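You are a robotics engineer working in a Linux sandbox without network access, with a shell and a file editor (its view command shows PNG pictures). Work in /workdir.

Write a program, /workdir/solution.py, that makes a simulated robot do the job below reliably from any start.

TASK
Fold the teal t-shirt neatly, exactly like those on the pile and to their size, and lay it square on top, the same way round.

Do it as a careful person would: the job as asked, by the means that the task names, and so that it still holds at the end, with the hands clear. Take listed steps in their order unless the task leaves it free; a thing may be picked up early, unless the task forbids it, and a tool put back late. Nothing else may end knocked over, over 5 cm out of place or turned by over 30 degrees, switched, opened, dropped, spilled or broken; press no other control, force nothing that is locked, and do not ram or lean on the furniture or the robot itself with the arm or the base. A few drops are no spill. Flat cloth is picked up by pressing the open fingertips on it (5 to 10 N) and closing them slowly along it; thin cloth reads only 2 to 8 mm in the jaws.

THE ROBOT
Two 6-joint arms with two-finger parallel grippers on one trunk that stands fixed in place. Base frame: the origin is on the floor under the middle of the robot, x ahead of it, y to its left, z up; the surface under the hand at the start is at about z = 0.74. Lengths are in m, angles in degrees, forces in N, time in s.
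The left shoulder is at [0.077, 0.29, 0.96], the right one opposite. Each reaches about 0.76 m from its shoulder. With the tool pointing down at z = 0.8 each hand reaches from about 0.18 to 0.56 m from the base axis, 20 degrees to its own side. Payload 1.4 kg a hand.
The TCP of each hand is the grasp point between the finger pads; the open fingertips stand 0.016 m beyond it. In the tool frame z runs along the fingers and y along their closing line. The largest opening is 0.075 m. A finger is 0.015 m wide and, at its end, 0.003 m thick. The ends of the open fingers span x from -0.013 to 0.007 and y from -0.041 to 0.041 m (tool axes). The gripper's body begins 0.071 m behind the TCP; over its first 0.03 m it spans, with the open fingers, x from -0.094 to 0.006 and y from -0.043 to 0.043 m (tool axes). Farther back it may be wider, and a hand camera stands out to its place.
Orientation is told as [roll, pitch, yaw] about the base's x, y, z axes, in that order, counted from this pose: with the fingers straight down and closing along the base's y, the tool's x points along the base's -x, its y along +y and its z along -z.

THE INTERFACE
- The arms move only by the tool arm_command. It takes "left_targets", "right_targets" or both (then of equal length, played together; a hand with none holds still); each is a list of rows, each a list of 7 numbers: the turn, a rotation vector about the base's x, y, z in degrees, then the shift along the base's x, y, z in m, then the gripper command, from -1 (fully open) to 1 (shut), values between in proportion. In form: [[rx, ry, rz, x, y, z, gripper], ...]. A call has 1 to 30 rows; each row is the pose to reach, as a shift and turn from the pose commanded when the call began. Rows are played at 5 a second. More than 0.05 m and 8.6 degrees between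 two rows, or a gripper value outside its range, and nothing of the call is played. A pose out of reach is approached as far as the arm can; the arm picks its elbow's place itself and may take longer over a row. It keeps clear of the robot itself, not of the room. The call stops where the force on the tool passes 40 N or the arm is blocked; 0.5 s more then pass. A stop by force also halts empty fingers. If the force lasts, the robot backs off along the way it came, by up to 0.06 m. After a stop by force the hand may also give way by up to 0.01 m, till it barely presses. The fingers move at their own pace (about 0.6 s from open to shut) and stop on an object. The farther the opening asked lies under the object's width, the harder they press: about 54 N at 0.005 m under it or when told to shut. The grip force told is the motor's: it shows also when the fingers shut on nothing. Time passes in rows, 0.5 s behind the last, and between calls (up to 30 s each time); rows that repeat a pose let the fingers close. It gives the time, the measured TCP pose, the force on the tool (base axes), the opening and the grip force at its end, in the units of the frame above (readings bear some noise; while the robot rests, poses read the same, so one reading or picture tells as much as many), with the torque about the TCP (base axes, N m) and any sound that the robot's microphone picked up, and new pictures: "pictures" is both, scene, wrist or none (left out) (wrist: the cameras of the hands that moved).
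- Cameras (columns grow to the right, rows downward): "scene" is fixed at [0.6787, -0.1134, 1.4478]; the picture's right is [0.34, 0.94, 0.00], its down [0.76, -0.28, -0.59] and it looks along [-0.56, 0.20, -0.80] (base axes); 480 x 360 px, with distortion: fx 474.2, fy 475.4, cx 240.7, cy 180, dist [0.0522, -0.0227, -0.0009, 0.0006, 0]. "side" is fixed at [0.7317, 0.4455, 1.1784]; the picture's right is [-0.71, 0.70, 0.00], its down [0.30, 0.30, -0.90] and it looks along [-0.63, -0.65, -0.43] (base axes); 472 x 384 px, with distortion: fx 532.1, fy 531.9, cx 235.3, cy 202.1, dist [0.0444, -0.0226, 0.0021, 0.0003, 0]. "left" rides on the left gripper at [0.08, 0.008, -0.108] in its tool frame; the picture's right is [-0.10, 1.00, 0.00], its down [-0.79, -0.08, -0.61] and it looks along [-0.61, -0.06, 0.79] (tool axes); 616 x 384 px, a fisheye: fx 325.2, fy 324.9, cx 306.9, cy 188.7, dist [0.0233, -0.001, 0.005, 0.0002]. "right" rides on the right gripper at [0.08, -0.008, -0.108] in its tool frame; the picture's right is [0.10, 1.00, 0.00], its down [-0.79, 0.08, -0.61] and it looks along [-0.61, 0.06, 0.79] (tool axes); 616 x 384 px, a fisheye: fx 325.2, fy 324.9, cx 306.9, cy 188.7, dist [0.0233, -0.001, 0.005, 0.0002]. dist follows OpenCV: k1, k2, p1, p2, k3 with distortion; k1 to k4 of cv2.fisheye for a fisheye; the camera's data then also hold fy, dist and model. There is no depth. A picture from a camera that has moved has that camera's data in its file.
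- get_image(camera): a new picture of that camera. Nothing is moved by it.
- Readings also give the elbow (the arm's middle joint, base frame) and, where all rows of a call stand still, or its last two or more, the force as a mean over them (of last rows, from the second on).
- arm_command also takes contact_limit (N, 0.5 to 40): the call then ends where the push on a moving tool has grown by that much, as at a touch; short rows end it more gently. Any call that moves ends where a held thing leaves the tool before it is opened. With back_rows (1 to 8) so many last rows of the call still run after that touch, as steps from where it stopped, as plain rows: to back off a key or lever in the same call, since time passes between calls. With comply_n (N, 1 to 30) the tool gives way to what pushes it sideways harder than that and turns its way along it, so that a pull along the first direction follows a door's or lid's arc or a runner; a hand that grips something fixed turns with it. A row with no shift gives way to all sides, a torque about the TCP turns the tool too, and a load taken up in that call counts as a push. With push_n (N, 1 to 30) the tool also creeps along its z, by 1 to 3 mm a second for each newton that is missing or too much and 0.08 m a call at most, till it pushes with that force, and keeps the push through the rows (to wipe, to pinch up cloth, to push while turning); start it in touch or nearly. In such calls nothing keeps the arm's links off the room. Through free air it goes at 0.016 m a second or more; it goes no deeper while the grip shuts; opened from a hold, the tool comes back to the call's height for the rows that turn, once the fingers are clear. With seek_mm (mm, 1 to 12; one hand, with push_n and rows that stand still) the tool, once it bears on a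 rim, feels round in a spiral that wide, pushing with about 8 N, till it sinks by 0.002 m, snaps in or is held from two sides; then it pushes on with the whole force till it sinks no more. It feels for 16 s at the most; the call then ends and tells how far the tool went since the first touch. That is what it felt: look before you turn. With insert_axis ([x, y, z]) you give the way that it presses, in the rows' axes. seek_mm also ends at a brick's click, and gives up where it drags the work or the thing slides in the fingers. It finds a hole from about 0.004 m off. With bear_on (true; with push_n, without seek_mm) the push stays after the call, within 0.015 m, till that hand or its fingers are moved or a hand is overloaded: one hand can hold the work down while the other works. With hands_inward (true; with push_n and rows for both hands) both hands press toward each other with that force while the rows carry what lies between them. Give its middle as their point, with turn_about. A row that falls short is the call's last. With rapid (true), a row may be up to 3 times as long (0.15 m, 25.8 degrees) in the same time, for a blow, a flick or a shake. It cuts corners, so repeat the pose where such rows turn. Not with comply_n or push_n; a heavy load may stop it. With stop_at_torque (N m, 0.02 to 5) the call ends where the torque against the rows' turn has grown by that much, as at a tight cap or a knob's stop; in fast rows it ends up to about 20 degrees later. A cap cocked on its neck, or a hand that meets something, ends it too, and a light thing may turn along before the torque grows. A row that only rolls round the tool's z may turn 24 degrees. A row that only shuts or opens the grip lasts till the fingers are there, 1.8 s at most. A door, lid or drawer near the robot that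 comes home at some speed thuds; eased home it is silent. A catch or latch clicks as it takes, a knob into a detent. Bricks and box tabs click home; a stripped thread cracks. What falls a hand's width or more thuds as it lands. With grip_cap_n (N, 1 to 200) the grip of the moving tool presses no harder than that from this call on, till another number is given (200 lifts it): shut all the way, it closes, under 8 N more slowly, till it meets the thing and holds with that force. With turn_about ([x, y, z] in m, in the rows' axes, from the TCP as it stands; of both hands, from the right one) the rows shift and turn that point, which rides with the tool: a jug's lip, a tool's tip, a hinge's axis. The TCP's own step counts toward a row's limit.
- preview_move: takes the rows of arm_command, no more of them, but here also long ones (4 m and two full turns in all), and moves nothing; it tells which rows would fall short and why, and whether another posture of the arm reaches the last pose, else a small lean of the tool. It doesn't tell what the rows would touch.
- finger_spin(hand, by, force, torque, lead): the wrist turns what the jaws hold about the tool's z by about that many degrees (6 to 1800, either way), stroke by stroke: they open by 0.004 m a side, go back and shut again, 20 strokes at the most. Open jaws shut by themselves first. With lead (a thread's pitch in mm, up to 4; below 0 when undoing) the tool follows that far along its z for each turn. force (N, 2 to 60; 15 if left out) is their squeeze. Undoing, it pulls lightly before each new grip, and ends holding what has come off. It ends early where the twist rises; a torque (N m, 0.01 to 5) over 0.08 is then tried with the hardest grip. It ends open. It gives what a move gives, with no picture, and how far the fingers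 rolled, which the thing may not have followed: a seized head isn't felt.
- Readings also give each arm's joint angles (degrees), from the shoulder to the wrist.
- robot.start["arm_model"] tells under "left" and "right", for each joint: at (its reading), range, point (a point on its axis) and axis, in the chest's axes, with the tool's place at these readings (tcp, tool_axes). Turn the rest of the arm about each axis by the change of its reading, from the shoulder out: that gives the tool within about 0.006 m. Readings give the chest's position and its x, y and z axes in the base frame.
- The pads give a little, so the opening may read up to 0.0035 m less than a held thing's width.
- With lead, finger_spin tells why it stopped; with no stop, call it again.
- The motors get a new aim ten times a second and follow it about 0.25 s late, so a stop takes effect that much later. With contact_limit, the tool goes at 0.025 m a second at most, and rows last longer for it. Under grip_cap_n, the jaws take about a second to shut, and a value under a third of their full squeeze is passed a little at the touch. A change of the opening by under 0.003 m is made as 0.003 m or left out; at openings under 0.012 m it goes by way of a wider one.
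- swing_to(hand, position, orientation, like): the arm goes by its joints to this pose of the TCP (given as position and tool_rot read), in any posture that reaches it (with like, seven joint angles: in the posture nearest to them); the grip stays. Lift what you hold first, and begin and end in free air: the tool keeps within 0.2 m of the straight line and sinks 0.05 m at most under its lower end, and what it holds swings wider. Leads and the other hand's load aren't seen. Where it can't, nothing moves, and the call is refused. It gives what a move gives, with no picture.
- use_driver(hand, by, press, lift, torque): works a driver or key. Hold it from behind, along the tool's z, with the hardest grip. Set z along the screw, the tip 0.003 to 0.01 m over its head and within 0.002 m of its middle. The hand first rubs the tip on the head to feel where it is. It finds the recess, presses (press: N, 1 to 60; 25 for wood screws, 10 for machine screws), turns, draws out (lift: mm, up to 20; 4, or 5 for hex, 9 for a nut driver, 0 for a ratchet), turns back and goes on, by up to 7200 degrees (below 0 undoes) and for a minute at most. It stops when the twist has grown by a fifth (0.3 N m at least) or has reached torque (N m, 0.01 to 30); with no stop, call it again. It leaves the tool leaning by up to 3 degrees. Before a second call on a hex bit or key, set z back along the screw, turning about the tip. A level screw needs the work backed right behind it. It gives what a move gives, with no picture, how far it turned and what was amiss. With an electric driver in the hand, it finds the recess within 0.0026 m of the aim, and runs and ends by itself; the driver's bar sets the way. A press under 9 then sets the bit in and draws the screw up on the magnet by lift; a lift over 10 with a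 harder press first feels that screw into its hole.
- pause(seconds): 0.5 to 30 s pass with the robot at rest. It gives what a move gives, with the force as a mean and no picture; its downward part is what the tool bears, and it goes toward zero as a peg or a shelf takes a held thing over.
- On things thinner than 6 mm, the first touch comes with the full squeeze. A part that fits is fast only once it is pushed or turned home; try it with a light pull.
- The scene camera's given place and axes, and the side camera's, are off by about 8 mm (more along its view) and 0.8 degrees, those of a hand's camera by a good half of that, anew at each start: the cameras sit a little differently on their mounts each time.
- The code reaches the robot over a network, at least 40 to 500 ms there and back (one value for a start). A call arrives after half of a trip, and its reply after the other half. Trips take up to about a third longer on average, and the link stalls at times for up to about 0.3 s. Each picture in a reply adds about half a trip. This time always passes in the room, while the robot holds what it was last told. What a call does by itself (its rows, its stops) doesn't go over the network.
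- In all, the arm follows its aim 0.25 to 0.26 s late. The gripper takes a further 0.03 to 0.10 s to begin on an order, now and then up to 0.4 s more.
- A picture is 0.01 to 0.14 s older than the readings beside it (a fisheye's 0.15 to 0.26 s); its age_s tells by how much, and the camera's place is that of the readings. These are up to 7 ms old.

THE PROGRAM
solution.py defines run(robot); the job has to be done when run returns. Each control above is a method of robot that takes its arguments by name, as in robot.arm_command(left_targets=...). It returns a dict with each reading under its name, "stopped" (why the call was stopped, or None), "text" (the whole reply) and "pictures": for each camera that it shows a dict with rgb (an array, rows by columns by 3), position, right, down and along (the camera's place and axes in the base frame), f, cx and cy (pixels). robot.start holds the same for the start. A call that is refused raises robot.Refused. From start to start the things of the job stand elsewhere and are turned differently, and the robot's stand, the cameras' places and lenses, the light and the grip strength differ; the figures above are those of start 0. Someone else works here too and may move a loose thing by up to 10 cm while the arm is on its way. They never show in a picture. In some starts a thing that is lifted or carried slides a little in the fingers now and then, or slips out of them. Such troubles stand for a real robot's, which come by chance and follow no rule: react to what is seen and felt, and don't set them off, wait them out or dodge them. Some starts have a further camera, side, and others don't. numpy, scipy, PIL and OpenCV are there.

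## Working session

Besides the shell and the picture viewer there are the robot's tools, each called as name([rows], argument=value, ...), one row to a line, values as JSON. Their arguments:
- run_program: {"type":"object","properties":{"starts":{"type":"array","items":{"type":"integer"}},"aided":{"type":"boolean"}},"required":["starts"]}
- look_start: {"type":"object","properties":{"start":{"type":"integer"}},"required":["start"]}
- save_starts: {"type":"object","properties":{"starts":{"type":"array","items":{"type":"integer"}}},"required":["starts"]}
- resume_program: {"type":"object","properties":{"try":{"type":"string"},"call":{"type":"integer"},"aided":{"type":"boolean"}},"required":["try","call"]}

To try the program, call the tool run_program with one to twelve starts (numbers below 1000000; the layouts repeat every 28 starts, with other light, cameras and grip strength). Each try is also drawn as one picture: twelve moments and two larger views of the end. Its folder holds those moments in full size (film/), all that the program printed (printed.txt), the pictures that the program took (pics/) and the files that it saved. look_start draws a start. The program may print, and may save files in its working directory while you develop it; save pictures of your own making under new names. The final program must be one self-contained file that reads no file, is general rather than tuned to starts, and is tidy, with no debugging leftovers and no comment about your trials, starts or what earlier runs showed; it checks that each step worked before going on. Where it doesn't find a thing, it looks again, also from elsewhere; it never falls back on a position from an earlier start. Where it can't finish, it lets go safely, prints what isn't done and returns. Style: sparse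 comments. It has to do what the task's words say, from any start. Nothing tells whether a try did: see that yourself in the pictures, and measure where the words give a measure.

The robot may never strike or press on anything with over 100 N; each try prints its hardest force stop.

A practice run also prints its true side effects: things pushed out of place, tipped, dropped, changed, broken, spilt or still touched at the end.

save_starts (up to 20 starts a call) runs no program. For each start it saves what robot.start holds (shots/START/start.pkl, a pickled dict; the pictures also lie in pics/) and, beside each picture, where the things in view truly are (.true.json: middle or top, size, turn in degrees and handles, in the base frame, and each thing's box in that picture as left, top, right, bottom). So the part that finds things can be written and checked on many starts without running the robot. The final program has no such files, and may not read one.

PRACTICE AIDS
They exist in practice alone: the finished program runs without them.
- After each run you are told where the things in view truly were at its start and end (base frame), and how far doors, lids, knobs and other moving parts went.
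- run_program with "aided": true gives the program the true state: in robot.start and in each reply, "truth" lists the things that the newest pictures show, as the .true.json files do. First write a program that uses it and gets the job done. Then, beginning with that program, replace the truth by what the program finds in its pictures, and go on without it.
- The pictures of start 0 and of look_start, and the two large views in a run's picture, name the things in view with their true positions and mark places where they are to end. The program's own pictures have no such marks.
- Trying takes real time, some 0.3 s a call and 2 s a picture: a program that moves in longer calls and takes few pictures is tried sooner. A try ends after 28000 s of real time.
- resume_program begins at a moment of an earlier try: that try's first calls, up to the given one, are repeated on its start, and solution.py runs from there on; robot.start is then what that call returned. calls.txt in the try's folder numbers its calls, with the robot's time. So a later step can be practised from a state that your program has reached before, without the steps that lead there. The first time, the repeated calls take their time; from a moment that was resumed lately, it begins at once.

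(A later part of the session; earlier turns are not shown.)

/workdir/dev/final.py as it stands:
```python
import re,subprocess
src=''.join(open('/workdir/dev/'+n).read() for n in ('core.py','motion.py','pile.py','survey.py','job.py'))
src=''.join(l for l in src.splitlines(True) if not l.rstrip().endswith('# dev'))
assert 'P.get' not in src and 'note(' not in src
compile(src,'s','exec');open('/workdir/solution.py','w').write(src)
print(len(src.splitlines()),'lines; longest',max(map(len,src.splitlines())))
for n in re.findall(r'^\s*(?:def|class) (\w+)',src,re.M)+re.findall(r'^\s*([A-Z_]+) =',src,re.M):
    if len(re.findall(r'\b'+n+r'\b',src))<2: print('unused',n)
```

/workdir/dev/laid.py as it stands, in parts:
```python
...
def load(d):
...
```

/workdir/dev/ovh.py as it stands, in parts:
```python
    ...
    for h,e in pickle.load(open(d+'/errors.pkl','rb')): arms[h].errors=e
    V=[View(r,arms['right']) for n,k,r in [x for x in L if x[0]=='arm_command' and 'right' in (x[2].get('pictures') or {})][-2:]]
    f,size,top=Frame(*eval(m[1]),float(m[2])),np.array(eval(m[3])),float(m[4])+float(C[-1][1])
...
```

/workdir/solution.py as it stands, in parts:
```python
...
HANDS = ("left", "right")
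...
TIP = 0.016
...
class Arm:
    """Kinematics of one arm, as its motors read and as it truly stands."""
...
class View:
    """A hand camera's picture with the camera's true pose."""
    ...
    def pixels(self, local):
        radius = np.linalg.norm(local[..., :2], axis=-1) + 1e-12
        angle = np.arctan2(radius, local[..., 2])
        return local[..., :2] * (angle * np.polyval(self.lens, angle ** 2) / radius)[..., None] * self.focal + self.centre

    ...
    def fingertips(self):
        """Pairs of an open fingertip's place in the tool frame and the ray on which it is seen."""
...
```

run_program(starts=[2079], aided=true)

```text
start 2079: the program ran to its end; ended at 173 s after 69 calls; force stops 0; side effects: none; picture: runs/064_start2079/film.png
truly, at the start (base frame, m): teal t-shirt middle [0.464, 0.094, 0.742], its own corners (two of the hem, then the upper outer ends) [[0.279, -0.124, 0.742], [0.199, 0.199, 0.742], [0.515, 0.366, 0.743], [0.636, -0.124, 0.743]], the middle of its top edge [0.661, 0.142, 0.742], 100% lying open; folded teal t-shirt middle [0.432, -0.331, 0.792], turned -116.0 degrees; folded teal t-shirt middle [0.438, -0.333, 0.771], turned -114.0 degrees; folded teal t-shirt middle [0.435, -0.325, 0.75], turned -117.0 degrees
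truly, at the end (base frame, m): teal t-shirt middle [0.481, 0.107, 0.747], its own corners (two of the hem, then the upper outer ends) [[0.26, 0.051, 0.746], [0.268, 0.154, 0.763], [0.589, 0.084, 0.758], [0.584, 0.141, 0.768]], the middle of its top edge [0.677, 0.108, 0.742], 52% lying open; folded teal t-shirt middle [0.432, -0.331, 0.792], turned -116.0 degrees; folded teal t-shirt middle [0.435, -0.325, 0.75], turned -117.0 degrees; folded teal t-shirt middle [0.438, -0.333, 0.771], turned -114.0 degrees
```

```bash
cd /workdir/dev; python3 final.py; grep -v '^ ' ../runs/064_start2079/trace.txt | sed -n '/calibration/p;/SHIRT flat/,$p' | grep -v "n2 \|stages" | cut -c1-170 | sed 's/arm_command//; s/wall [0-9]*//' | tail -42; python3 -c "
import pickle,numpy as np;np.set_printoptions(suppress=True,precision=3,linewidth=200);print(pickle.load(open('../runs/064_start2079/errors.pkl','rb')))"
```

```text
1253 lines; longest 146
unused run
#33  t=85.0   | l n13 [0.437, 0.292, 0.99] F[4, -1, 1] w75.1 g0 | r n13 [0.43, -0.09, 1.005] F[-6, -4, -3] w75.1 g0
> SHIRT one side [452. 106.] 2.9 [97. 95.]
> side right 0.045 -0.63
#35  t=90.4   | l n11 [0.332, 0.307, 0.99] F[3, -1, 0] w75.1 g0
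#36  t=93.3   | r n11 [0.577, -0.126, 0.85] F[-4, 0, 0] w43.9 g0
> still 0.0
#38  t=97.8   | r n12 [0.566, -0.117, 0.76] F[-5, -3, 2] w1.6 g59
#39  t=101.0   | r n12 [0.564, 0.123, 0.807] F[1, 0, 2] w1.6 g59
> THIN right
#41  t=104.6   | r n8 [0.56, 0.16, 0.87] F[3, 3, -1] w19.6 g0
#42  t=108.0   | r n13 [0.43, -0.079, 0.999] F[2, 2, 1] w75.1 g0
#43  t=111.1   | l n11 [0.433, 0.301, 0.993] F[1, 0, 1] w75.1 g0 | r n11 [0.43, -0.08, 0.999] F[2, 3, 1] w75.1 g0
> TRUE strip 0.775 [[25, -59], [21, 72], [355, -18], [349, 40], [441, 7]]
> SHIRT strip [454. 102.] -0.2 [ 7. 90. 96. -2.]
#45  t=116.0   | l n10 [0.276, 0.186, 0.834] F[4, 1, 0] w54.0 g0 | r n10 [0.266, 0.026, 0.846] F[4, 2, -1] w54.0 g0
> still 0.0
#47  t=120.7   | l n12 [0.297, 0.182, 0.764] F[-3, 1, 11] w5.6 g8 | r n12 [0.277, 0.01, 0.763] F[-2, -1, 0] w0.0 g46
#48  t=122.4   | l n5 [0.272, 0.183, 0.841] F[2, -1, -1] w54.2 g0 | r n5 [0.262, 0.025, 0.853] F[0, 1, -1] w53.6 g0
#49  t=125.3   | r n10 [0.429, -0.085, 1.004] F[-6, -4, -4] w74.5 g0
#50  t=127.9   | l n9 [0.435, 0.294, 0.994] F[-5, 0, -2] w75.1 g0 | r n9 [0.429, -0.085, 1.004] F[-5, -2, -3] w74.5 g0
> TRUE strip 0.775 [[27, -53], [37, 63], [355, -18], [350, 39], [443, 6]]
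> SHIRT strip [454. 102.] 0.0 [14. 89. 99. -3.]
#52  t=132.8   | l n10 [0.277, 0.183, 0.834] F[4, 1, 0] w54.0 g0 | r n10 [0.268, 0.026, 0.845] F[3, 1, 0] w53.6 g0
> still 0.0
#54  t=137.5   | l n12 [0.301, 0.18, 0.764] F[-2, 1, 10] w4.3 g59 | r n12 [0.281, 0.011, 0.763] F[-2, -1, 1] w0.0 g46
#55  t=139.2   | l n5 [0.273, 0.182, 0.841] F[0, -1, -2] w53.6 g0 | r n5 [0.266, 0.024, 0.852] F[0, 0, -2] w53.6 g0
#56  t=142.0   | r n10 [0.429, -0.085, 1.005] F[-6, -3, -3] w74.5 g0
#57  t=144.6   | l n9 [0.434, 0.294, 0.992] F[-5, 0, -2] w74.5 g0 | r n9 [0.429, -0.085, 1.005] F[-3, -2, -3] w74.5 g0
> TRUE strip 0.775 [[26, -53], [35, 52], [355, -18], [349, 39], [443, 6]]
> SHIRT strip [455. 102.] -0.1 [ 13.  88. 100.  -4.]
#59  t=149.7   | l n10 [0.278, 0.182, 0.834] F[1, 1, 1] w53.6 g0 | r n10 [0.27, 0.027, 0.846] F[3, 1, 0] w53.6 g0
> still 0.0
#61  t=154.3   | l n12 [0.302, 0.18, 0.764] F[-2, 1, 10] w5.6 g12 | r n12 [0.282, 0.011, 0.763] F[-2, -1, 1] w0.0 g41
#62  t=156.0   | l n5 [0.274, 0.182, 0.841] F[0, -1, -4] w54.0 g0 | r n5 [0.266, 0.025, 0.853] F[0, 0, -2] w54.0 g0
#63  t=158.8   | r n10 [0.43, -0.086, 1.004] F[-5, -3, -4] w75.1 g0
#64  t=161.4   | l n9 [0.436, 0.293, 0.994] F[-6, -1, -2] w75.1 g0 | r n9 [0.43, -0.086, 1.004] F[-5, -3, -2] w75.1 g0
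> TRUE strip 0.775 [[26, -52], [34, 51], [355, -18], [350, 39], [443, 6]]
> SHIRT strip [454. 102.] 0.0 [ 14.  88. 100.  -4.]
#66  t=166.3   | l n10 [0.279, 0.181, 0.834] F[3, 1, 1] w54.0 g0 | r n10 [0.27, 0.026, 0.846] F[-1, -1, -1] w54.0 g0
> still 0.0
#68  t=170.9   | l n12 [0.301, 0.18, 0.764] F[-2, 0, 8] w4.0 g51 | r n12 [0.282, 0.011, 0.763] F[-2, 0, 1] w0.0 g45
#69  t=172.8   | l n5 [0.274, 0.181, 0.84] F[-2, 0, -2] w54.2 g0 | r n5 [0.267, 0.025, 0.852] F[0, 1, -2] w54.4 g0
[('left', array([-0.003,  0.   ,  0.037,  0.026,  0.006,  0.027,  0.002, -0.007,  0.003, -0.002,  0.002,  0.003,  0.005,  0.003, -0.009])), ('right', array([-0.002, -0.008,  0.021,  0.018,  0.028,  0.044, -0.002,  0.007, -0.016, -0.003, -0.008, -0.082,  0.007, -0.017, -0.012]))]
```

```bash
cd /workdir/dev; cat > tips.py <<'E'
import sys,pickle,glob,cv2,numpy as np
exec(open('/workdir/solution.py').read())
np.set_printoptions(suppress=True,linewidth=200,precision=1)
L=pickle.load(open(f'/workdir/runs/{sys.argv[1]}/log.pkl','rb'));arms={h:Arm(L[0][2],h) for h in HANDS}
R=[r for _,_,r in L if r.get('pictures')][:6];rows=[]
for h in HANDS:
    ims=[]
    for r in R:
        v=View(r,arms[h]);im=v.rgb[:,:,::-1].copy();f=v.fingertips()
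        print(h,[(int(np.sign(t[1])),v.pixels(ray).round(1).tolist()) for t,ray in f])
        for t,ray in f: cv2.circle(im,np.int32(v.pixels(ray).round()),4,(0,0,255),1)
        ims.append(im[110:260,170:460])
    rows.append(np.hstack(ims));print('nominal',[v.pixels((np.array([.0045,y,TIP])-arms[h].mount[0])@arms[h].mount[1]) for y in(-.04,.04)])
cv2.imwrite('/tmp/g.png',np.vstack(rows))
E
python3 tips.py 064_start2079; grep calibration ../runs/064_start2079/trace.txt
```

```text
left [(-1, [224.0, 161.5]), (1, [377.3, 146.5])]
left [(-1, [224.0, 161.5]), (1, [385.7, 147.5])]
left [(-1, [224.0, 161.5]), (1, [385.5, 146.5])]
left [(-1, [224.2, 161.5]), (1, [385.5, 147.5])]
left [(-1, [224.1, 161.5]), (1, [385.5, 147.5])]
left [(-1, [224.0, 161.5]), (1, [385.5, 147.5])]
nominal [array([221.4, 159.7]), array([396.8, 145.5])]
right [(-1, [222.0, 152.5]), (1, [396.8, 167.5])]
right [(-1, [254.3, 122.5]), (1, [394.6, 165.5])]
right [(-1, [254.3, 136.5]), (1, [396.8, 167.5])]
right [(1, [396.8, 167.5])]
right [(-1, [252.2, 137.5]), (1, [396.9, 167.5])]
right [(-1, [248.9, 144.5]), (1, [396.8, 167.5])]
nominal [array([216.5, 146.2]), array([391.7, 161.2])]
> calibration [1.7 4.3 2.  1.7 1.9 1.9 5.8 4.4 7.6 3.7 1.5 2.7]
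```

View /tmp/g.png

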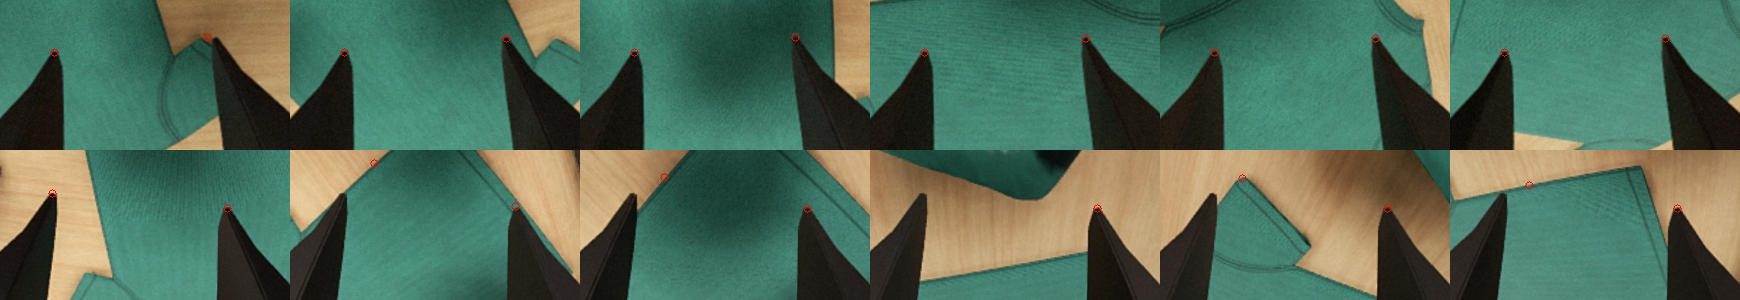

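```bash
cd /workdir/dev; cat > tips2.py <<'E'
import sys,pickle,glob,cv2,numpy as np
exec(open('/workdir/solution.py').read())
np.set_printoptions(suppress=True,linewidth=200,precision=1)
def new(v):
    light = cv2.GaussianBlur(v.rgb.max(2).astype(np.float32), (0, 0), 0.7);out=[]
    for y in (-0.040, 0.040):
        tip = np.array([0.0045, y, TIP]);nom=v.pixels((tip - v.arm.mount[0]) @ v.arm.mount[1])
        column, row = nom.astype(int) - 40
        window, teal = (image[row:row + 90, column:column + 80] for image in (light, v.teal))
        dark = np.percentile(window, 5)
        behind = np.percentile(window[:30], 10)
        labels = cv2.connectedComponents((window < (dark + behind) / 2).astype(np.uint8))[1]
        rows, columns = np.nonzero(labels == np.bincount(labels[-1][labels[-1] > 0], minlength=2).argmax())
        out.append([columns[rows <= rows.min() + 2].mean() + column, rows.min() + row - 0.5]-nom if behind > 2 * dark and len(rows) and rows.min() > 3 else [np.nan]*2)
    return out
def old(v):
    out=[[np.nan]*2]*2
    for t,ray in v.fingertips(): out[int(t[1]>0)]=v.pixels(ray)-v.pixels((t - v.arm.mount[0]) @ v.arm.mount[1])
    return out
if __name__=='__main__':
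  D=[]
  for d in sorted(glob.glob('/workdir/runs/0[3-6]*_start*/errors.pkl')):
    d=d[:-11];L=pickle.load(open(d+'/log.pkl','rb'));R=[r for _,_,r in L if r.get('pictures')][:6]
    if 'arm_model' not in L[0][2] or any(h not in r['pictures'] for r in R for h in HANDS): continue
    key=tuple(L[0][2]['right_joint angles'])+(int(d.split('start')[1]),)
    if key[-1] in [k[0][-1] for k in D]: continue
    D.append((key,d,{k:v for k,v in L[0][2].items()},R))
  pickle.dump(D,open('/tmp/tips.pkl','wb'));print(len(D))
E
python3 tips2.py; cat > tips3.py <<'E'
from tips2 import *
import warnings;warnings.simplefilter('ignore')
D=pickle.load(open('/tmp/tips.pkl','rb'));O,N=[],[]
for key,d,st,R in D:
    for h in HANDS:
        a=Arm(st,h);V=[View(r,a) for r in R];O.append([old(v) for v in V]);N.append([new(v) for v in V])
O,N=np.array(O),np.array(N);M=np.nanmedian(N,1,keepdims=True)
for X in(O,N):
    e=np.linalg.norm(X-M,axis=3);print('missing',np.isnan(e).mean().round(3),'bad>3px',(e>3).mean().round(3),'tips with n bad',np.bincount((e>3).sum(1).ravel()),'found',np.bincount((~np.isnan(e)).sum(1).ravel()),'bias',np.nanmedian(X-M,(0,1,2)))
print('dev from nominal',np.nanmean(M,(0,1)),np.nanstd(M,(0,1)),np.nanmax(np.linalg.norm(M,axis=3)))
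e=np.linalg.norm(O-M,axis=3)
for i in np.nonzero(((e>3).sum(1)>=3).any(1))[0]: print(D[i//2][1].split('/')[-1],HANDS[i%2],e[i].T.round().tolist())
E
python3 tips3.py
```

```text
38
missing 0.046 bad>3px 0.079 tips with n bad [104  36   6   4   0   0   2] found [  0   0   0   1   2  35 114] bias [-0.  0.]
missing 0.06 bad>3px 0.045 tips with n bad [125  22   2   1   0   0   2] found [ 0  0  0  0  2 51 99] bias [0. 0.]
dev from nominal [[-0.1 -0.8]
 [-1.3 -0.5]] [[8.  6.9]
 [7.7 6.7]] 36.813808501607895
035_start12 left [[0.0, 0.0, 0.0, 0.0, 1.0, 39.0], [23.0, 26.0, 22.0, 22.0, 23.0, 22.0]]
035_start14 left [[0.0, 0.0, 0.0, 0.0, 38.0, 31.0], [1.0, 54.0, 52.0, 1.0, 50.0, 1.0]]
035_start27 left [[0.0, 1.0, 0.0, 0.0, 1.0, 26.0], [6.0, 44.0, 6.0, 32.0, 47.0, 20.0]]
037_start10 right [[9.0, 1.0, 55.0, 29.0, 0.0, 1.0], [0.0, 0.0, 0.0, 0.0, 35.0, 41.0]]
038_start15 right [[39.0, 41.0, 0.0, 0.0, 0.0, 5.0], [0.0, 0.0, 0.0, 0.0, 46.0, 0.0]]
064_start2079 right [[34.0, 15.0, 2.0, nan, 0.0, 8.0], [0.0, 3.0, 0.0, 0.0, 0.0, 0.0]]
```

```bash
cd /workdir; ls; ls dev; wc -l dev/*.py solution.py; cat dev/core.py
```

```text
dev
lay.py
mont.py
pics
runs
shots
solution.py
start0
acc.py
acc2.py
along.py
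alt.py
b.sh
base0.py
cam.py
common.py
core.py
devlog.py
drag.py
e1.py
e10.py
e11.py
e12.py
e13.py
e2.py
e3.py
e4.py
e5.py
e6.py
e7.py
e8.py
e9.py
ed.py
end.sh
ends.py
final.py
grid.py
gw.py
hem.py
hooks.py
hts.py
job.py
kin.py
laid.py
lib.py
like.py
mc.py
mc2.py
meas.py
mk.py
motion.py
old
one.py
ori.py
ovh.py
pile.py
piles.txt
pin.py
pnp.pkl
pred.py
raw.py
reach.py
reg.py
replay.py
rot.py
rot2.py
rot3.py
rs.py
sc.py
score.py
sd.py
seg.py
sheets.py
show.sh
side.py
sizes.py
skew.py
st.py
stg.py
survey.py
sw.py
t1.py
t10.py
t11.py
t12.py
t2.py
t3.py
t4.py
t5.py
t6.py
t7.py
t8.py
t9.py
tips.py
tips2.py
tips3.py
trail.py
un.py
var.py
wid.py
wid2.py
x0.py
x1.py
    11 dev/acc.py
    21 dev/acc2.py
    18 dev/along.py
    24 dev/alt.py
    42 dev/base0.py
    28 dev/cam.py
   134 dev/common.py
   400 dev/core.py
    46 dev/devlog.py
    11 dev/drag.py
    24 dev/e1.py
    12 dev/e10.py
    10 dev/e11.py
    17 dev/e12.py
    18 dev/e13.py
    23 dev/e2.py
    44 dev/e3.py
    47 dev/e4.py
    53 dev/e5.py
    16 dev/e6.py
    36 dev/e7.py
    11 dev/e8.py
    24 dev/e9.py
     4 dev/ed.py
    24 dev/ends.py
     8 dev/final.py
    12 dev/grid.py
    21 dev/gw.py
    21 dev/hem.py
    53 dev/hooks.py
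     9 dev/hts.py
   447 dev/job.py
    30 dev/kin.py
    29 dev/laid.py
    23 dev/lib.py
    17 dev/like.py
    51 dev/mc.py
    20 dev/mc2.py
    16 dev/meas.py
     7 dev/mk.py
   194 dev/motion.py
    23 dev/one.py
    17 dev/ori.py
    22 dev/ovh.py
   121 dev/pile.py
    37 dev/pin.py
    18 dev/pred.py
    13 dev/raw.py
    21 dev/reach.py
    22 dev/reg.py
    13 dev/replay.py
    11 dev/rot.py
     9 dev/rot2.py
    13 dev/rot3.py
    34 dev/rs.py
     9 dev/sc.py
    14 dev/score.py
    14 dev/sd.py
    26 dev/seg.py
    13 dev/sheets.py
    13 dev/side.py
    12 dev/sizes.py
    12 dev/skew.py
    17 dev/st.py
    19 dev/stg.py
   116 dev/survey.py
    14 dev/sw.py
    10 dev/t1.py
    14 dev/t10.py
    17 dev/t11.py
    10 dev/t12.py
    45 dev/t2.py
    28 dev/t3.py
    33 dev/t4.py
    23 dev/t5.py
    12 dev/t6.py
    27 dev/t7.py
    17 dev/t8.py
    16 dev/t9.py
    14 dev/tips.py
    28 dev/tips2.py
    12 dev/tips3.py
     8 dev/trail.py
     7 dev/un.py
     1 dev/var.py
    20 dev/wid.py
    12 dev/wid2.py
    12 dev/x0.py
    17 dev/x1.py
  1253 solution.py
  4345 total
"""Fold the teal t-shirt like those on the pile and lay it on top of them."""
import functools
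import itertools

import cv2
import numpy as np
from scipy.optimize import least_squares
from scipy.spatial.transform import Rotation

HANDS = ("left", "right")
SIDE = {"left": 1, "right": -1}
UP = np.array([0.0, 0.0, 1.0])
TOOL_DOWN = np.diag([-1.0, 1.0, -1.0])
TABLE = 0.74
CLOTH = TABLE + 0.002
TIP = 0.016
FULL_OPENING = 0.075
JOINTS = [0, 1, 3, 4, 5, 6]
JOINT_STIFFNESS = np.array([80.0, 80.0, 80.0, 10.0, 10.0, 10.0])

# The shirt's left half: u runs from the hem to the collar, v to the left.
HALF_PATTERN = np.array([[0, .1665], [.260, .165], [.245, .2045], [.332, .2585], [.342, .253],
                         [.397, .153], [.429, .074], [.443, .052], [.431, .033], [.427, 0]])
PATTERN = np.vstack([HALF_PATTERN, HALF_PATTERN[-2::-1] * [1, -1]])
SHOULDER, NECK = 0.421, 0.427
FOLDED = np.array([0.206, 0.178])  # such a shirt's usual folded size


class Unfinished(Exception):
    pass


class OutOfReach(Unfinished):
    pass


# ---------------------------------------------------------------- geometry

def turn(vector):
    return Rotation.from_rotvec(vector).as_matrix()


def turn_vector(matrix):
    return Rotation.from_matrix(matrix).as_rotvec()


def orientation(roll, pitch, yaw):
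    return Rotation.from_euler("xyz", [roll, pitch, yaw], degrees=True).as_matrix() @ TOOL_DOWN


def wrap(angle):
    return (angle + np.pi) % (2 * np.pi) - np.pi


def nearest_edge(points, polygon):
    """Signed distance to a clockwise polygon (outside positive) and the outward normal there."""
    step = np.roll(polygon, -1, 0) - polygon
    rel = points[:, None] - polygon
    along = np.clip((rel * step).sum(2) / (step * step).sum(1), 0, 1)
    off = rel - along[..., None] * step
    beside = (rel[..., 1] < 0) != (rel[..., 1] < step[:, 1])
    ahead = (rel[..., 1] * step[:, 0] - rel[..., 0] * step[:, 1]) * step[:, 1] > 0
    inside = (beside & ahead).sum(1) % 2 == 1
    k = np.linalg.norm(off, axis=2).argmin(1)
    off, step = off[np.arange(len(points)), k], step[k]
    normal = np.c_[-step[:, 1], step[:, 0]] / np.linalg.norm(step, axis=1)[:, None]
    return np.linalg.norm(off, axis=1) * np.where(inside, -1, 1), normal


def box(length, width):
    return np.array([[0, width / 2], [length, width / 2], [length, -width / 2], [0, -width / 2]])


class Frame:
    """A place and heading on the table."""

    def __init__(self, x, y, angle):
        self.origin, self.angle = np.array([x, y, 0.0]), angle
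        self.axes = turn(angle * UP)

    def at(self, u, v, z=TABLE):
        return self.origin + self.axes @ [u, v, z]

    def world(self, local):
        return np.asarray(local) @ self.axes[:2, :2].T + self.origin[:2]

    def local(self, points):
        return (np.asarray(points)[..., :2] - self.origin[:2]) @ self.axes[:2, :2]

    def grid(self, u, v, z):
        u, v = np.meshgrid(u, v, indexing="ij")
        return np.dstack([self.world(np.dstack([u, v])), np.full_like(u, z)])

    def moved(self, u, v, angle=0.0):
        return Frame(*self.at(u, v)[:2], self.angle + angle)

    def tool(self, yaw=0.0, lean=0.0, roll=0.0):
        """Tool orientation in degrees: lean is about the closing line, roll about the finger's width."""
        return self.axes @ orientation(roll, -lean, yaw)

    def gap(self, other, points):
        return np.linalg.norm(self.world(points) - other.world(points), axis=1).max()


# ---------------------------------------------------------------- arms

class Arm:
    """Kinematics of one arm, as its motors read and as it truly stands."""

    # Joint offsets, shift of the base, turn and shift of the camera on its mount.
    SPREAD = np.array([.012, .02, .02, .05, .04, .05] + [.015] * 3 + [.008] * 3 + [.004] * 3)

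    def __init__(self, start, hand):
        model, chest = start["arm_model"][hand], np.array(start["chest position"])
        self.hand = hand
        self.home = np.radians(model["at"])[JOINTS]
        self.range = np.radians(model["range"])[JOINTS] + [0.035, -0.035]
        self.range[2, 0] = np.radians(38)  # a straighter elbow upsets the arm
        self.points = np.array(model["point"])[JOINTS] + chest
        self.axes = np.array(model["axis"], float)[JOINTS]
        self.axes /= np.linalg.norm(self.axes, axis=1)[:, None]
        self.tcp = np.array(model["tcp"]) + chest
        self.tool = Rotation.from_matrix(np.array(model["tool_axes"]).T).as_matrix()
        self.errors = np.zeros(15)
        picture = start["pictures"][hand]
        position, axes = self.forward(self.joints(start))[:2]
        self.mount = axes.T @ (picture["position"] - position), axes.T @ picture_axes(picture)

    def joints(self, reply):
        return np.radians(reply[self.hand + "_joint angles"])[JOINTS]

    def forward(self, q):
        """TCP, tool axes and Jacobian for joint angles."""
        axes, shift, points, directions = np.eye(3), np.zeros(3), [], []
        for point, axis, step in zip(self.points, self.axes, turn(self.axes * (q - self.home)[:, None])):
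            points.append(axes @ point + shift)
            directions.append(axes @ axis)
            shift, axes = shift + axes @ (point - step @ point), axes @ step
        tcp = axes @ self.tcp + shift
        return tcp, axes @ self.tool, np.vstack([np.cross(directions, tcp - points).T, np.transpose(directions)])

    def true_pose(self, q, errors=None):
        errors = self.errors if errors is None else errors
        position, axes, _ = self.forward(q + errors[:6])
        return position + errors[6:9], axes

    def true_mount(self, errors):
        return self.mount[0] + errors[12:15], turn(errors[9:12]) @ self.mount[1]

    def camera(self, q, errors=None):
        errors = self.errors if errors is None else errors
        position, axes = self.true_pose(q, errors)
        shift, tilt = self.true_mount(errors)
        return position + axes @ shift, axes @ tilt

    def solve(self, position, axes, q=None):
        """Joint readings at which the tool truly has this pose, and the miss in place and turn; the turn yields first."""
        if q is None:
            out = position - self.points[0]
            q = np.array([np.arctan2(out[1], out[0]) * self.axes[0, 2], 0.4, 1.7, 0.7, np.pi / 2, 0])
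        for i in range(30):
            here, facing, jacobian = self.forward(q + self.errors[:6])
            miss = np.r_[position - here - self.errors[6:9], turn_vector(axes @ facing.T)]
            weight = np.repeat([1, 0.2 if i < 14 else 0.04], 3)
            if np.linalg.norm(weight * miss) < 1e-4:
                break
            jacobian = jacobian * weight[:, None]
            pull = jacobian.T @ (weight * miss)
            jacobian[:, np.where(pull > 0, q >= self.range[:, 1], q <= self.range[:, 0])] = 0
            step = np.linalg.solve(jacobian.T @ jacobian + 5e-5 * np.eye(6), jacobian.T @ (weight * miss))
            q = np.clip(q + step * 0.4 / max(0.4, np.abs(step).max()), *self.range.T)
        return q, np.linalg.norm(miss[:3]), np.linalg.norm(miss[3:])

    def one_row(self, start, end):
        (here, before, _), (there, after, _) = self.forward(start), self.forward(end)
        return np.linalg.norm(there - here) < 0.0495 and np.linalg.norm(turn_vector(after @ before.T)) < np.radians(8.3)

    def reaches(self, position, axes):
        return max(self.solve(position, axes)[1:]) < 0.005


# ---------------------------------------------------------------- pictures

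def picture_axes(picture):
    return Rotation.from_matrix(np.array([picture[k] for k in ("right", "down", "along")]).T).as_matrix()


class View:
    """A hand camera's picture with the camera's true pose."""

    def __init__(self, reply, arm):
        picture = reply["pictures"][arm.hand]
        self.arm, self.q, self.rgb = arm, arm.joints(reply), picture["rgb"]
        self.focal = np.array([picture["f"], picture["fy"]])
        self.centre = np.array([picture["cx"], picture["cy"]])
        self.lens = np.r_[np.asarray(picture["dist"])[::-1], 1]
        r, g, b = np.moveaxis(cv2.GaussianBlur(self.rgb.astype(np.float32), (0, 0), 0.8), 2, 0)
        self.teal = (g - r > 0.16 * (g + r) + 3) & (g > 0.85 * b)
        self.grey, self.warmth = (r + g + b) / 3, (r - b) / (r + b + 1)
        self.wood = (self.warmth > 0.07) & (r > g) & (r > 45)
        self.wood_warmth, bright = (np.percentile(kind[self.wood], 75) if self.wood.any() else 1 for kind in (self.warmth, r))
        self.bare = self.wood & (self.warmth > 0.6 * self.wood_warmth) & (r > 0.45 * bright)
        self.rim = self.rays(self.rim_pixels())

    @property
    def position(self):
        return self.arm.camera(self.q)[0]

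    @property
    def axes(self):
        return self.arm.camera(self.q)[1]

    def rays(self, pixels):
        m = (pixels - self.centre) / self.focal
        radius = np.linalg.norm(m, axis=1) + 1e-12
        angle = radius
        for _ in range(6):
            angle = radius / np.polyval(self.lens, angle ** 2)
        return np.c_[m * (np.sin(angle) / radius)[:, None], np.cos(angle)]

    def pixels(self, local):
        radius = np.linalg.norm(local[..., :2], axis=-1) + 1e-12
        angle = np.arctan2(radius, local[..., 2])
        return local[..., :2] * (angle * np.polyval(self.lens, angle ** 2) / radius)[..., None] * self.focal + self.centre

    def sample(self, image, points):
        """An image's values at a grid of points in the room; 0 out of sight."""
        pixels = self.pixels((points - self.position) @ self.axes).astype(np.float32)
        return cv2.remap(image.astype(np.float32), pixels[..., 0], pixels[..., 1], cv2.INTER_LINEAR)

    def rim_at(self, z):
        """Where the rays along the cloth's rim meet a level, and the way there from the camera."""
        rays = self.rim @ self.axes.T
        rays = rays[rays[:, 2] < -0.2]
        way = rays * (z - self.position[2]) / rays[:, 2:]
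        return self.position + way, way

    def rim_pixels(self):
        """Sub-pixel points where teal cloth borders on the wooden table."""
        mask = cv2.morphologyEx(self.teal.astype(np.uint8), cv2.MORPH_OPEN, np.ones((3, 3), np.uint8))
        contours = [c[:, 0] for c in cv2.findContours(mask, cv2.RETR_EXTERNAL, cv2.CHAIN_APPROX_NONE)[0] if len(c) > 60]
        if not contours:
            return np.zeros((0, 2))
        points = np.vstack(contours)[::3]
        soft = cv2.GaussianBlur(mask.astype(np.float32), (0, 0), 2.0)
        outward = -np.stack([cv2.Sobel(soft, cv2.CV_32F, *d)[points[:, 1], points[:, 0]] for d in ((1, 0), (0, 1))], 1)
        outward /= np.linalg.norm(outward, axis=1)[:, None] + 1e-9
        steps = np.arange(-3, 6.01, 0.5)
        lines = (points[:, None] + steps[:, None] * outward[:, None]).astype(np.float32)

        def across(image):
            return cv2.remap(image.astype(np.float32), lines[..., 0], lines[..., 1], cv2.INTER_LINEAR)

        good = (across(self.wood)[:, -4:].min(1) > 0.5) & (across(self.teal)[:, 0] > 0.5)
        red = across(cv2.GaussianBlur(self.rgb[..., 0].astype(np.float32), (0, 0), 0.6))
        low, high = red[:, :3].mean(1, keepdims=True), red[:, -4:].mean(1, keepdims=True)
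        edge = steps[-1] + 0.25 - 0.5 * np.clip((red - low) / np.maximum(high - low, 10), 0, 1).sum(1)
        return (points + edge[:, None] * outward)[good]

    def fingertips(self):
        """Pairs of an open fingertip's place in the tool frame and the ray on which it is seen."""
        light = cv2.GaussianBlur(self.rgb.max(2).astype(np.float32), (0, 0), 0.7)
        found = []
        for y in (-0.040, 0.040):
            tip = np.array([0.0045, y, TIP])
            column, row = self.pixels((tip - self.arm.mount[0]) @ self.arm.mount[1]).astype(int) - 40
            window = light[row:row + 90, column:column + 80]
            dark, behind = np.percentile(window, 5), np.percentile(window[:10], 30)
            labels = cv2.connectedComponents((window < (dark + behind) / 2).astype(np.uint8))[1]
            rows, columns = np.nonzero(labels == np.bincount(labels[-1][labels[-1] > 0], minlength=2).argmax())
            if behind > 2 * dark and len(rows) and rows.min() > 3:
                pixel = [columns[rows <= rows.min() + 2].mean() + column, rows.min() + row - 0.5]
                found.append((tip, self.rays(np.array([pixel]))[0]))
        return found


def table_grid(step, z):
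    return Frame(0, 0, 0).grid(np.arange(0, 1, step), np.arange(-0.85, 0.85, step), z)


def covered(grid, polygon, margin=0.0):
    return nearest_edge(grid[..., :2].reshape(-1, 2), polygon)[0].reshape(grid.shape[:-1]) < margin


class Cover:
    """A map of one level: 1 where the views show teal cloth, -1 where the table, 0 where neither."""

    STEP = 0.006

    def __init__(self, views, z, leave_out=None):
        self.grid = table_grid(self.STEP, z)
        teal, bare = (sum(v.sample(getattr(v, kind), self.grid) for v in views) for kind in ("teal", "bare"))
        self.cloth = (teal - bare) / np.maximum(teal + bare, 1)
        if leave_out is not None:
            self.cloth[covered(self.grid, leave_out, 0.02) & (self.cloth > 0)] = 0

    def find(self, polygon, degrees):
        """The frame in which a polygon best covers cloth with bare table round it, and a score up to 1."""
        size, middle = 57, (polygon.min(0) + polygon.max(0)) / 2
        cloth, best = np.pad(self.cloth, size).astype(np.float32), (None, -np.inf)
        for angle in np.radians(degrees):
            corners = Frame(0, 0, angle).world(polygon - middle) / self.STEP + size
            inside = cv2.fillPoly(np.zeros((2 * size + 1,) * 2, np.uint8), [np.int32(corners[:, ::-1].round())], 1)
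            kernel = 2.0 * inside - cv2.dilate(inside, cv2.getStructuringElement(cv2.MORPH_ELLIPSE, (11, 11)))
            scores = cv2.matchTemplate(cloth, kernel.astype(np.float32), cv2.TM_CCORR) / np.abs(kernel).sum()
            i, j = np.unravel_index(scores.argmax(), scores.shape)
            if scores[i, j] > best[1]:
                best = Frame(*self.grid[i, j, :2], angle).moved(*-middle), scores[i, j]
        return best

    def misfit(self, polygon):
        """The area of bare table inside a polygon and of cloth round it."""
        off = nearest_edge(self.grid[..., :2].reshape(-1, 2), polygon)[0].reshape(self.cloth.shape)
        wrong = (off < -0.01) & (self.cloth < -0.5) | (off > 0.01) & (off < 0.2) & (self.cloth > 0.5)
        return wrong.sum() * self.STEP ** 2


def rims(views, z, leave_out=None):
    points, way = (np.concatenate(part) for part in zip(*(v.rim_at(z) for v in views)))
    keep = slice(None) if leave_out is None else ~covered(points, leave_out, 0.015)
    return points[keep], way[keep]


def fit_shape(rim, outline, frame, sizes=(), slack=(), thickness=0.0, top_only=False):
    """Fits a frame and the sizes of outline(*sizes) to rim points; None if there are too few."""
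    points, way = rim
    off, outward = nearest_edge(frame.local(points), outline(*sizes))
    near = np.abs(off) < 0.05
    across = (outward * (way @ frame.axes)[:, :2]).sum(1)
    if top_only:
        near &= across > 0.03
    points, noise = points[near], (0.001 + 0.004 * np.linalg.norm(way, axis=1) + thickness * np.abs(across / way[:, 2]))[near]
    if len(points) < 40:
        return None

    def misses(x):
        off = nearest_edge(Frame(*x[:3]).local(points), outline(*x[3:]))[0]
        return np.r_[off / noise, (x[3:] - sizes) / slack]

    x, play = np.r_[frame.origin[:2], frame.angle, sizes], np.r_[1, 1, 1, 7 * np.array(slack)]
    bounds = x - play, x + play
    for scale in (5, 1.5):
        x = least_squares(misses, x, bounds=bounds, loss="cauchy", f_scale=scale, x_scale=0.01, max_nfev=25).x
    return Frame(*x[:3]), x[3:]


# ---------------------------------------------------------------- calibration on the flat shirt

def camera_over_shirt(view, shirt):
    """The camera's pose in the shirt's frame from the outline alone, with its weight; None if too little fits."""
    position, axes = shirt.axes.T @ (view.position - shirt.origin), shirt.axes.T @ view.axes
    prior, drift = np.diag([1 / .06 ** 2] * 3 + [1 / .04 ** 2] * 3), np.zeros(6)
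    for scale in np.r_[np.geomspace(0.04, 0.003, 14), [0.003] * 4]:
        rays = view.rim @ axes.T
        rays = rays[rays[:, 2] < -0.15]
        if len(rays) < 50:
            return None
        reach = (CLOTH - position[2]) / rays[:, 2]
        off, normal = nearest_edge((position + rays * reach[:, None])[:, :2], PATTERN)
        slope = np.c_[normal, -(normal * rays[:, :2]).sum(1) / rays[:, 2]]
        gain = 1 / (reach * np.linalg.norm(slope, axis=1))
        jacobian = np.c_[np.cross(rays, slope) * reach[:, None], slope] * gain[:, None]
        off = off * gain
        weight = 1 / (1 + (off / scale) ** 2) ** 2 / scale ** 2
        information = jacobian.T @ (jacobian * weight[:, None])
        step = -np.linalg.solve(information + prior, jacobian.T @ (off * weight) + prior @ drift)
        position, axes, drift = position + step[3:], turn(step[:3]) @ axes, drift + step
    if (np.abs(off) < 0.004).sum() < max(50, 0.35 * len(off)):
        return None
    spread = np.linalg.inv(information + 0.01 * prior) + np.diag([.003 ** 2] * 3 + [.001 ** 2] * 3)
    return position, axes, np.linalg.cholesky(np.linalg.inv(spread)).T


def calibrate(arms, views, shirt):
    """Fits both arms' errors and the shirt's frame to the views; None if they disagree."""
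    sightings = [(view, pose) for view in views if (pose := camera_over_shirt(view, shirt))]
    tips = [(view.arm.hand, *pair) for view in views for pair in view.fingertips()]

    def misses(x):
        errors, frame = dict(zip(HANDS, x[:30].reshape(2, 15))), Frame(*x[30:])
        parts = []
        for view, (position, axes, weight) in sightings:
            here, facing = view.arm.camera(view.q, errors[view.arm.hand])
            turned = turn_vector(frame.axes.T @ facing @ axes.T)
            parts.append(weight @ np.r_[turned, frame.axes.T @ (here - frame.origin) - position])
        mounts = {hand: arms[hand].true_mount(errors[hand]) for hand in HANDS}
        for hand, tip, ray in tips:
            parts.append(np.cross(mounts[hand][1] @ ray, tip - mounts[hand][0]) / 0.001)
        return np.concatenate(parts + [errors[hand] / Arm.SPREAD for hand in HANDS])

    x = np.r_[np.zeros(30), shirt.origin[:2], shirt.angle]
    fit = least_squares(misses, x, loss="soft_l1", f_scale=2.0, x_scale=0.01, max_nfev=15)
    errors = np.linalg.norm(fit.fun[:6 * len(sightings)].reshape(-1, 6), axis=1)
    agreeing = [view.arm.hand for (view, _), error in zip(sightings, errors) if error < 6]
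    note("calibration", errors.round(1))  # dev
    if min(agreeing.count(hand) for hand in HANDS) < 3 or (errors > 15).sum() > 1:
        return None
    for hand, errors in zip(HANDS, fit.x[:30].reshape(2, 15)):
        arms[hand].errors = errors
    return Frame(*fit.x[30:])
```

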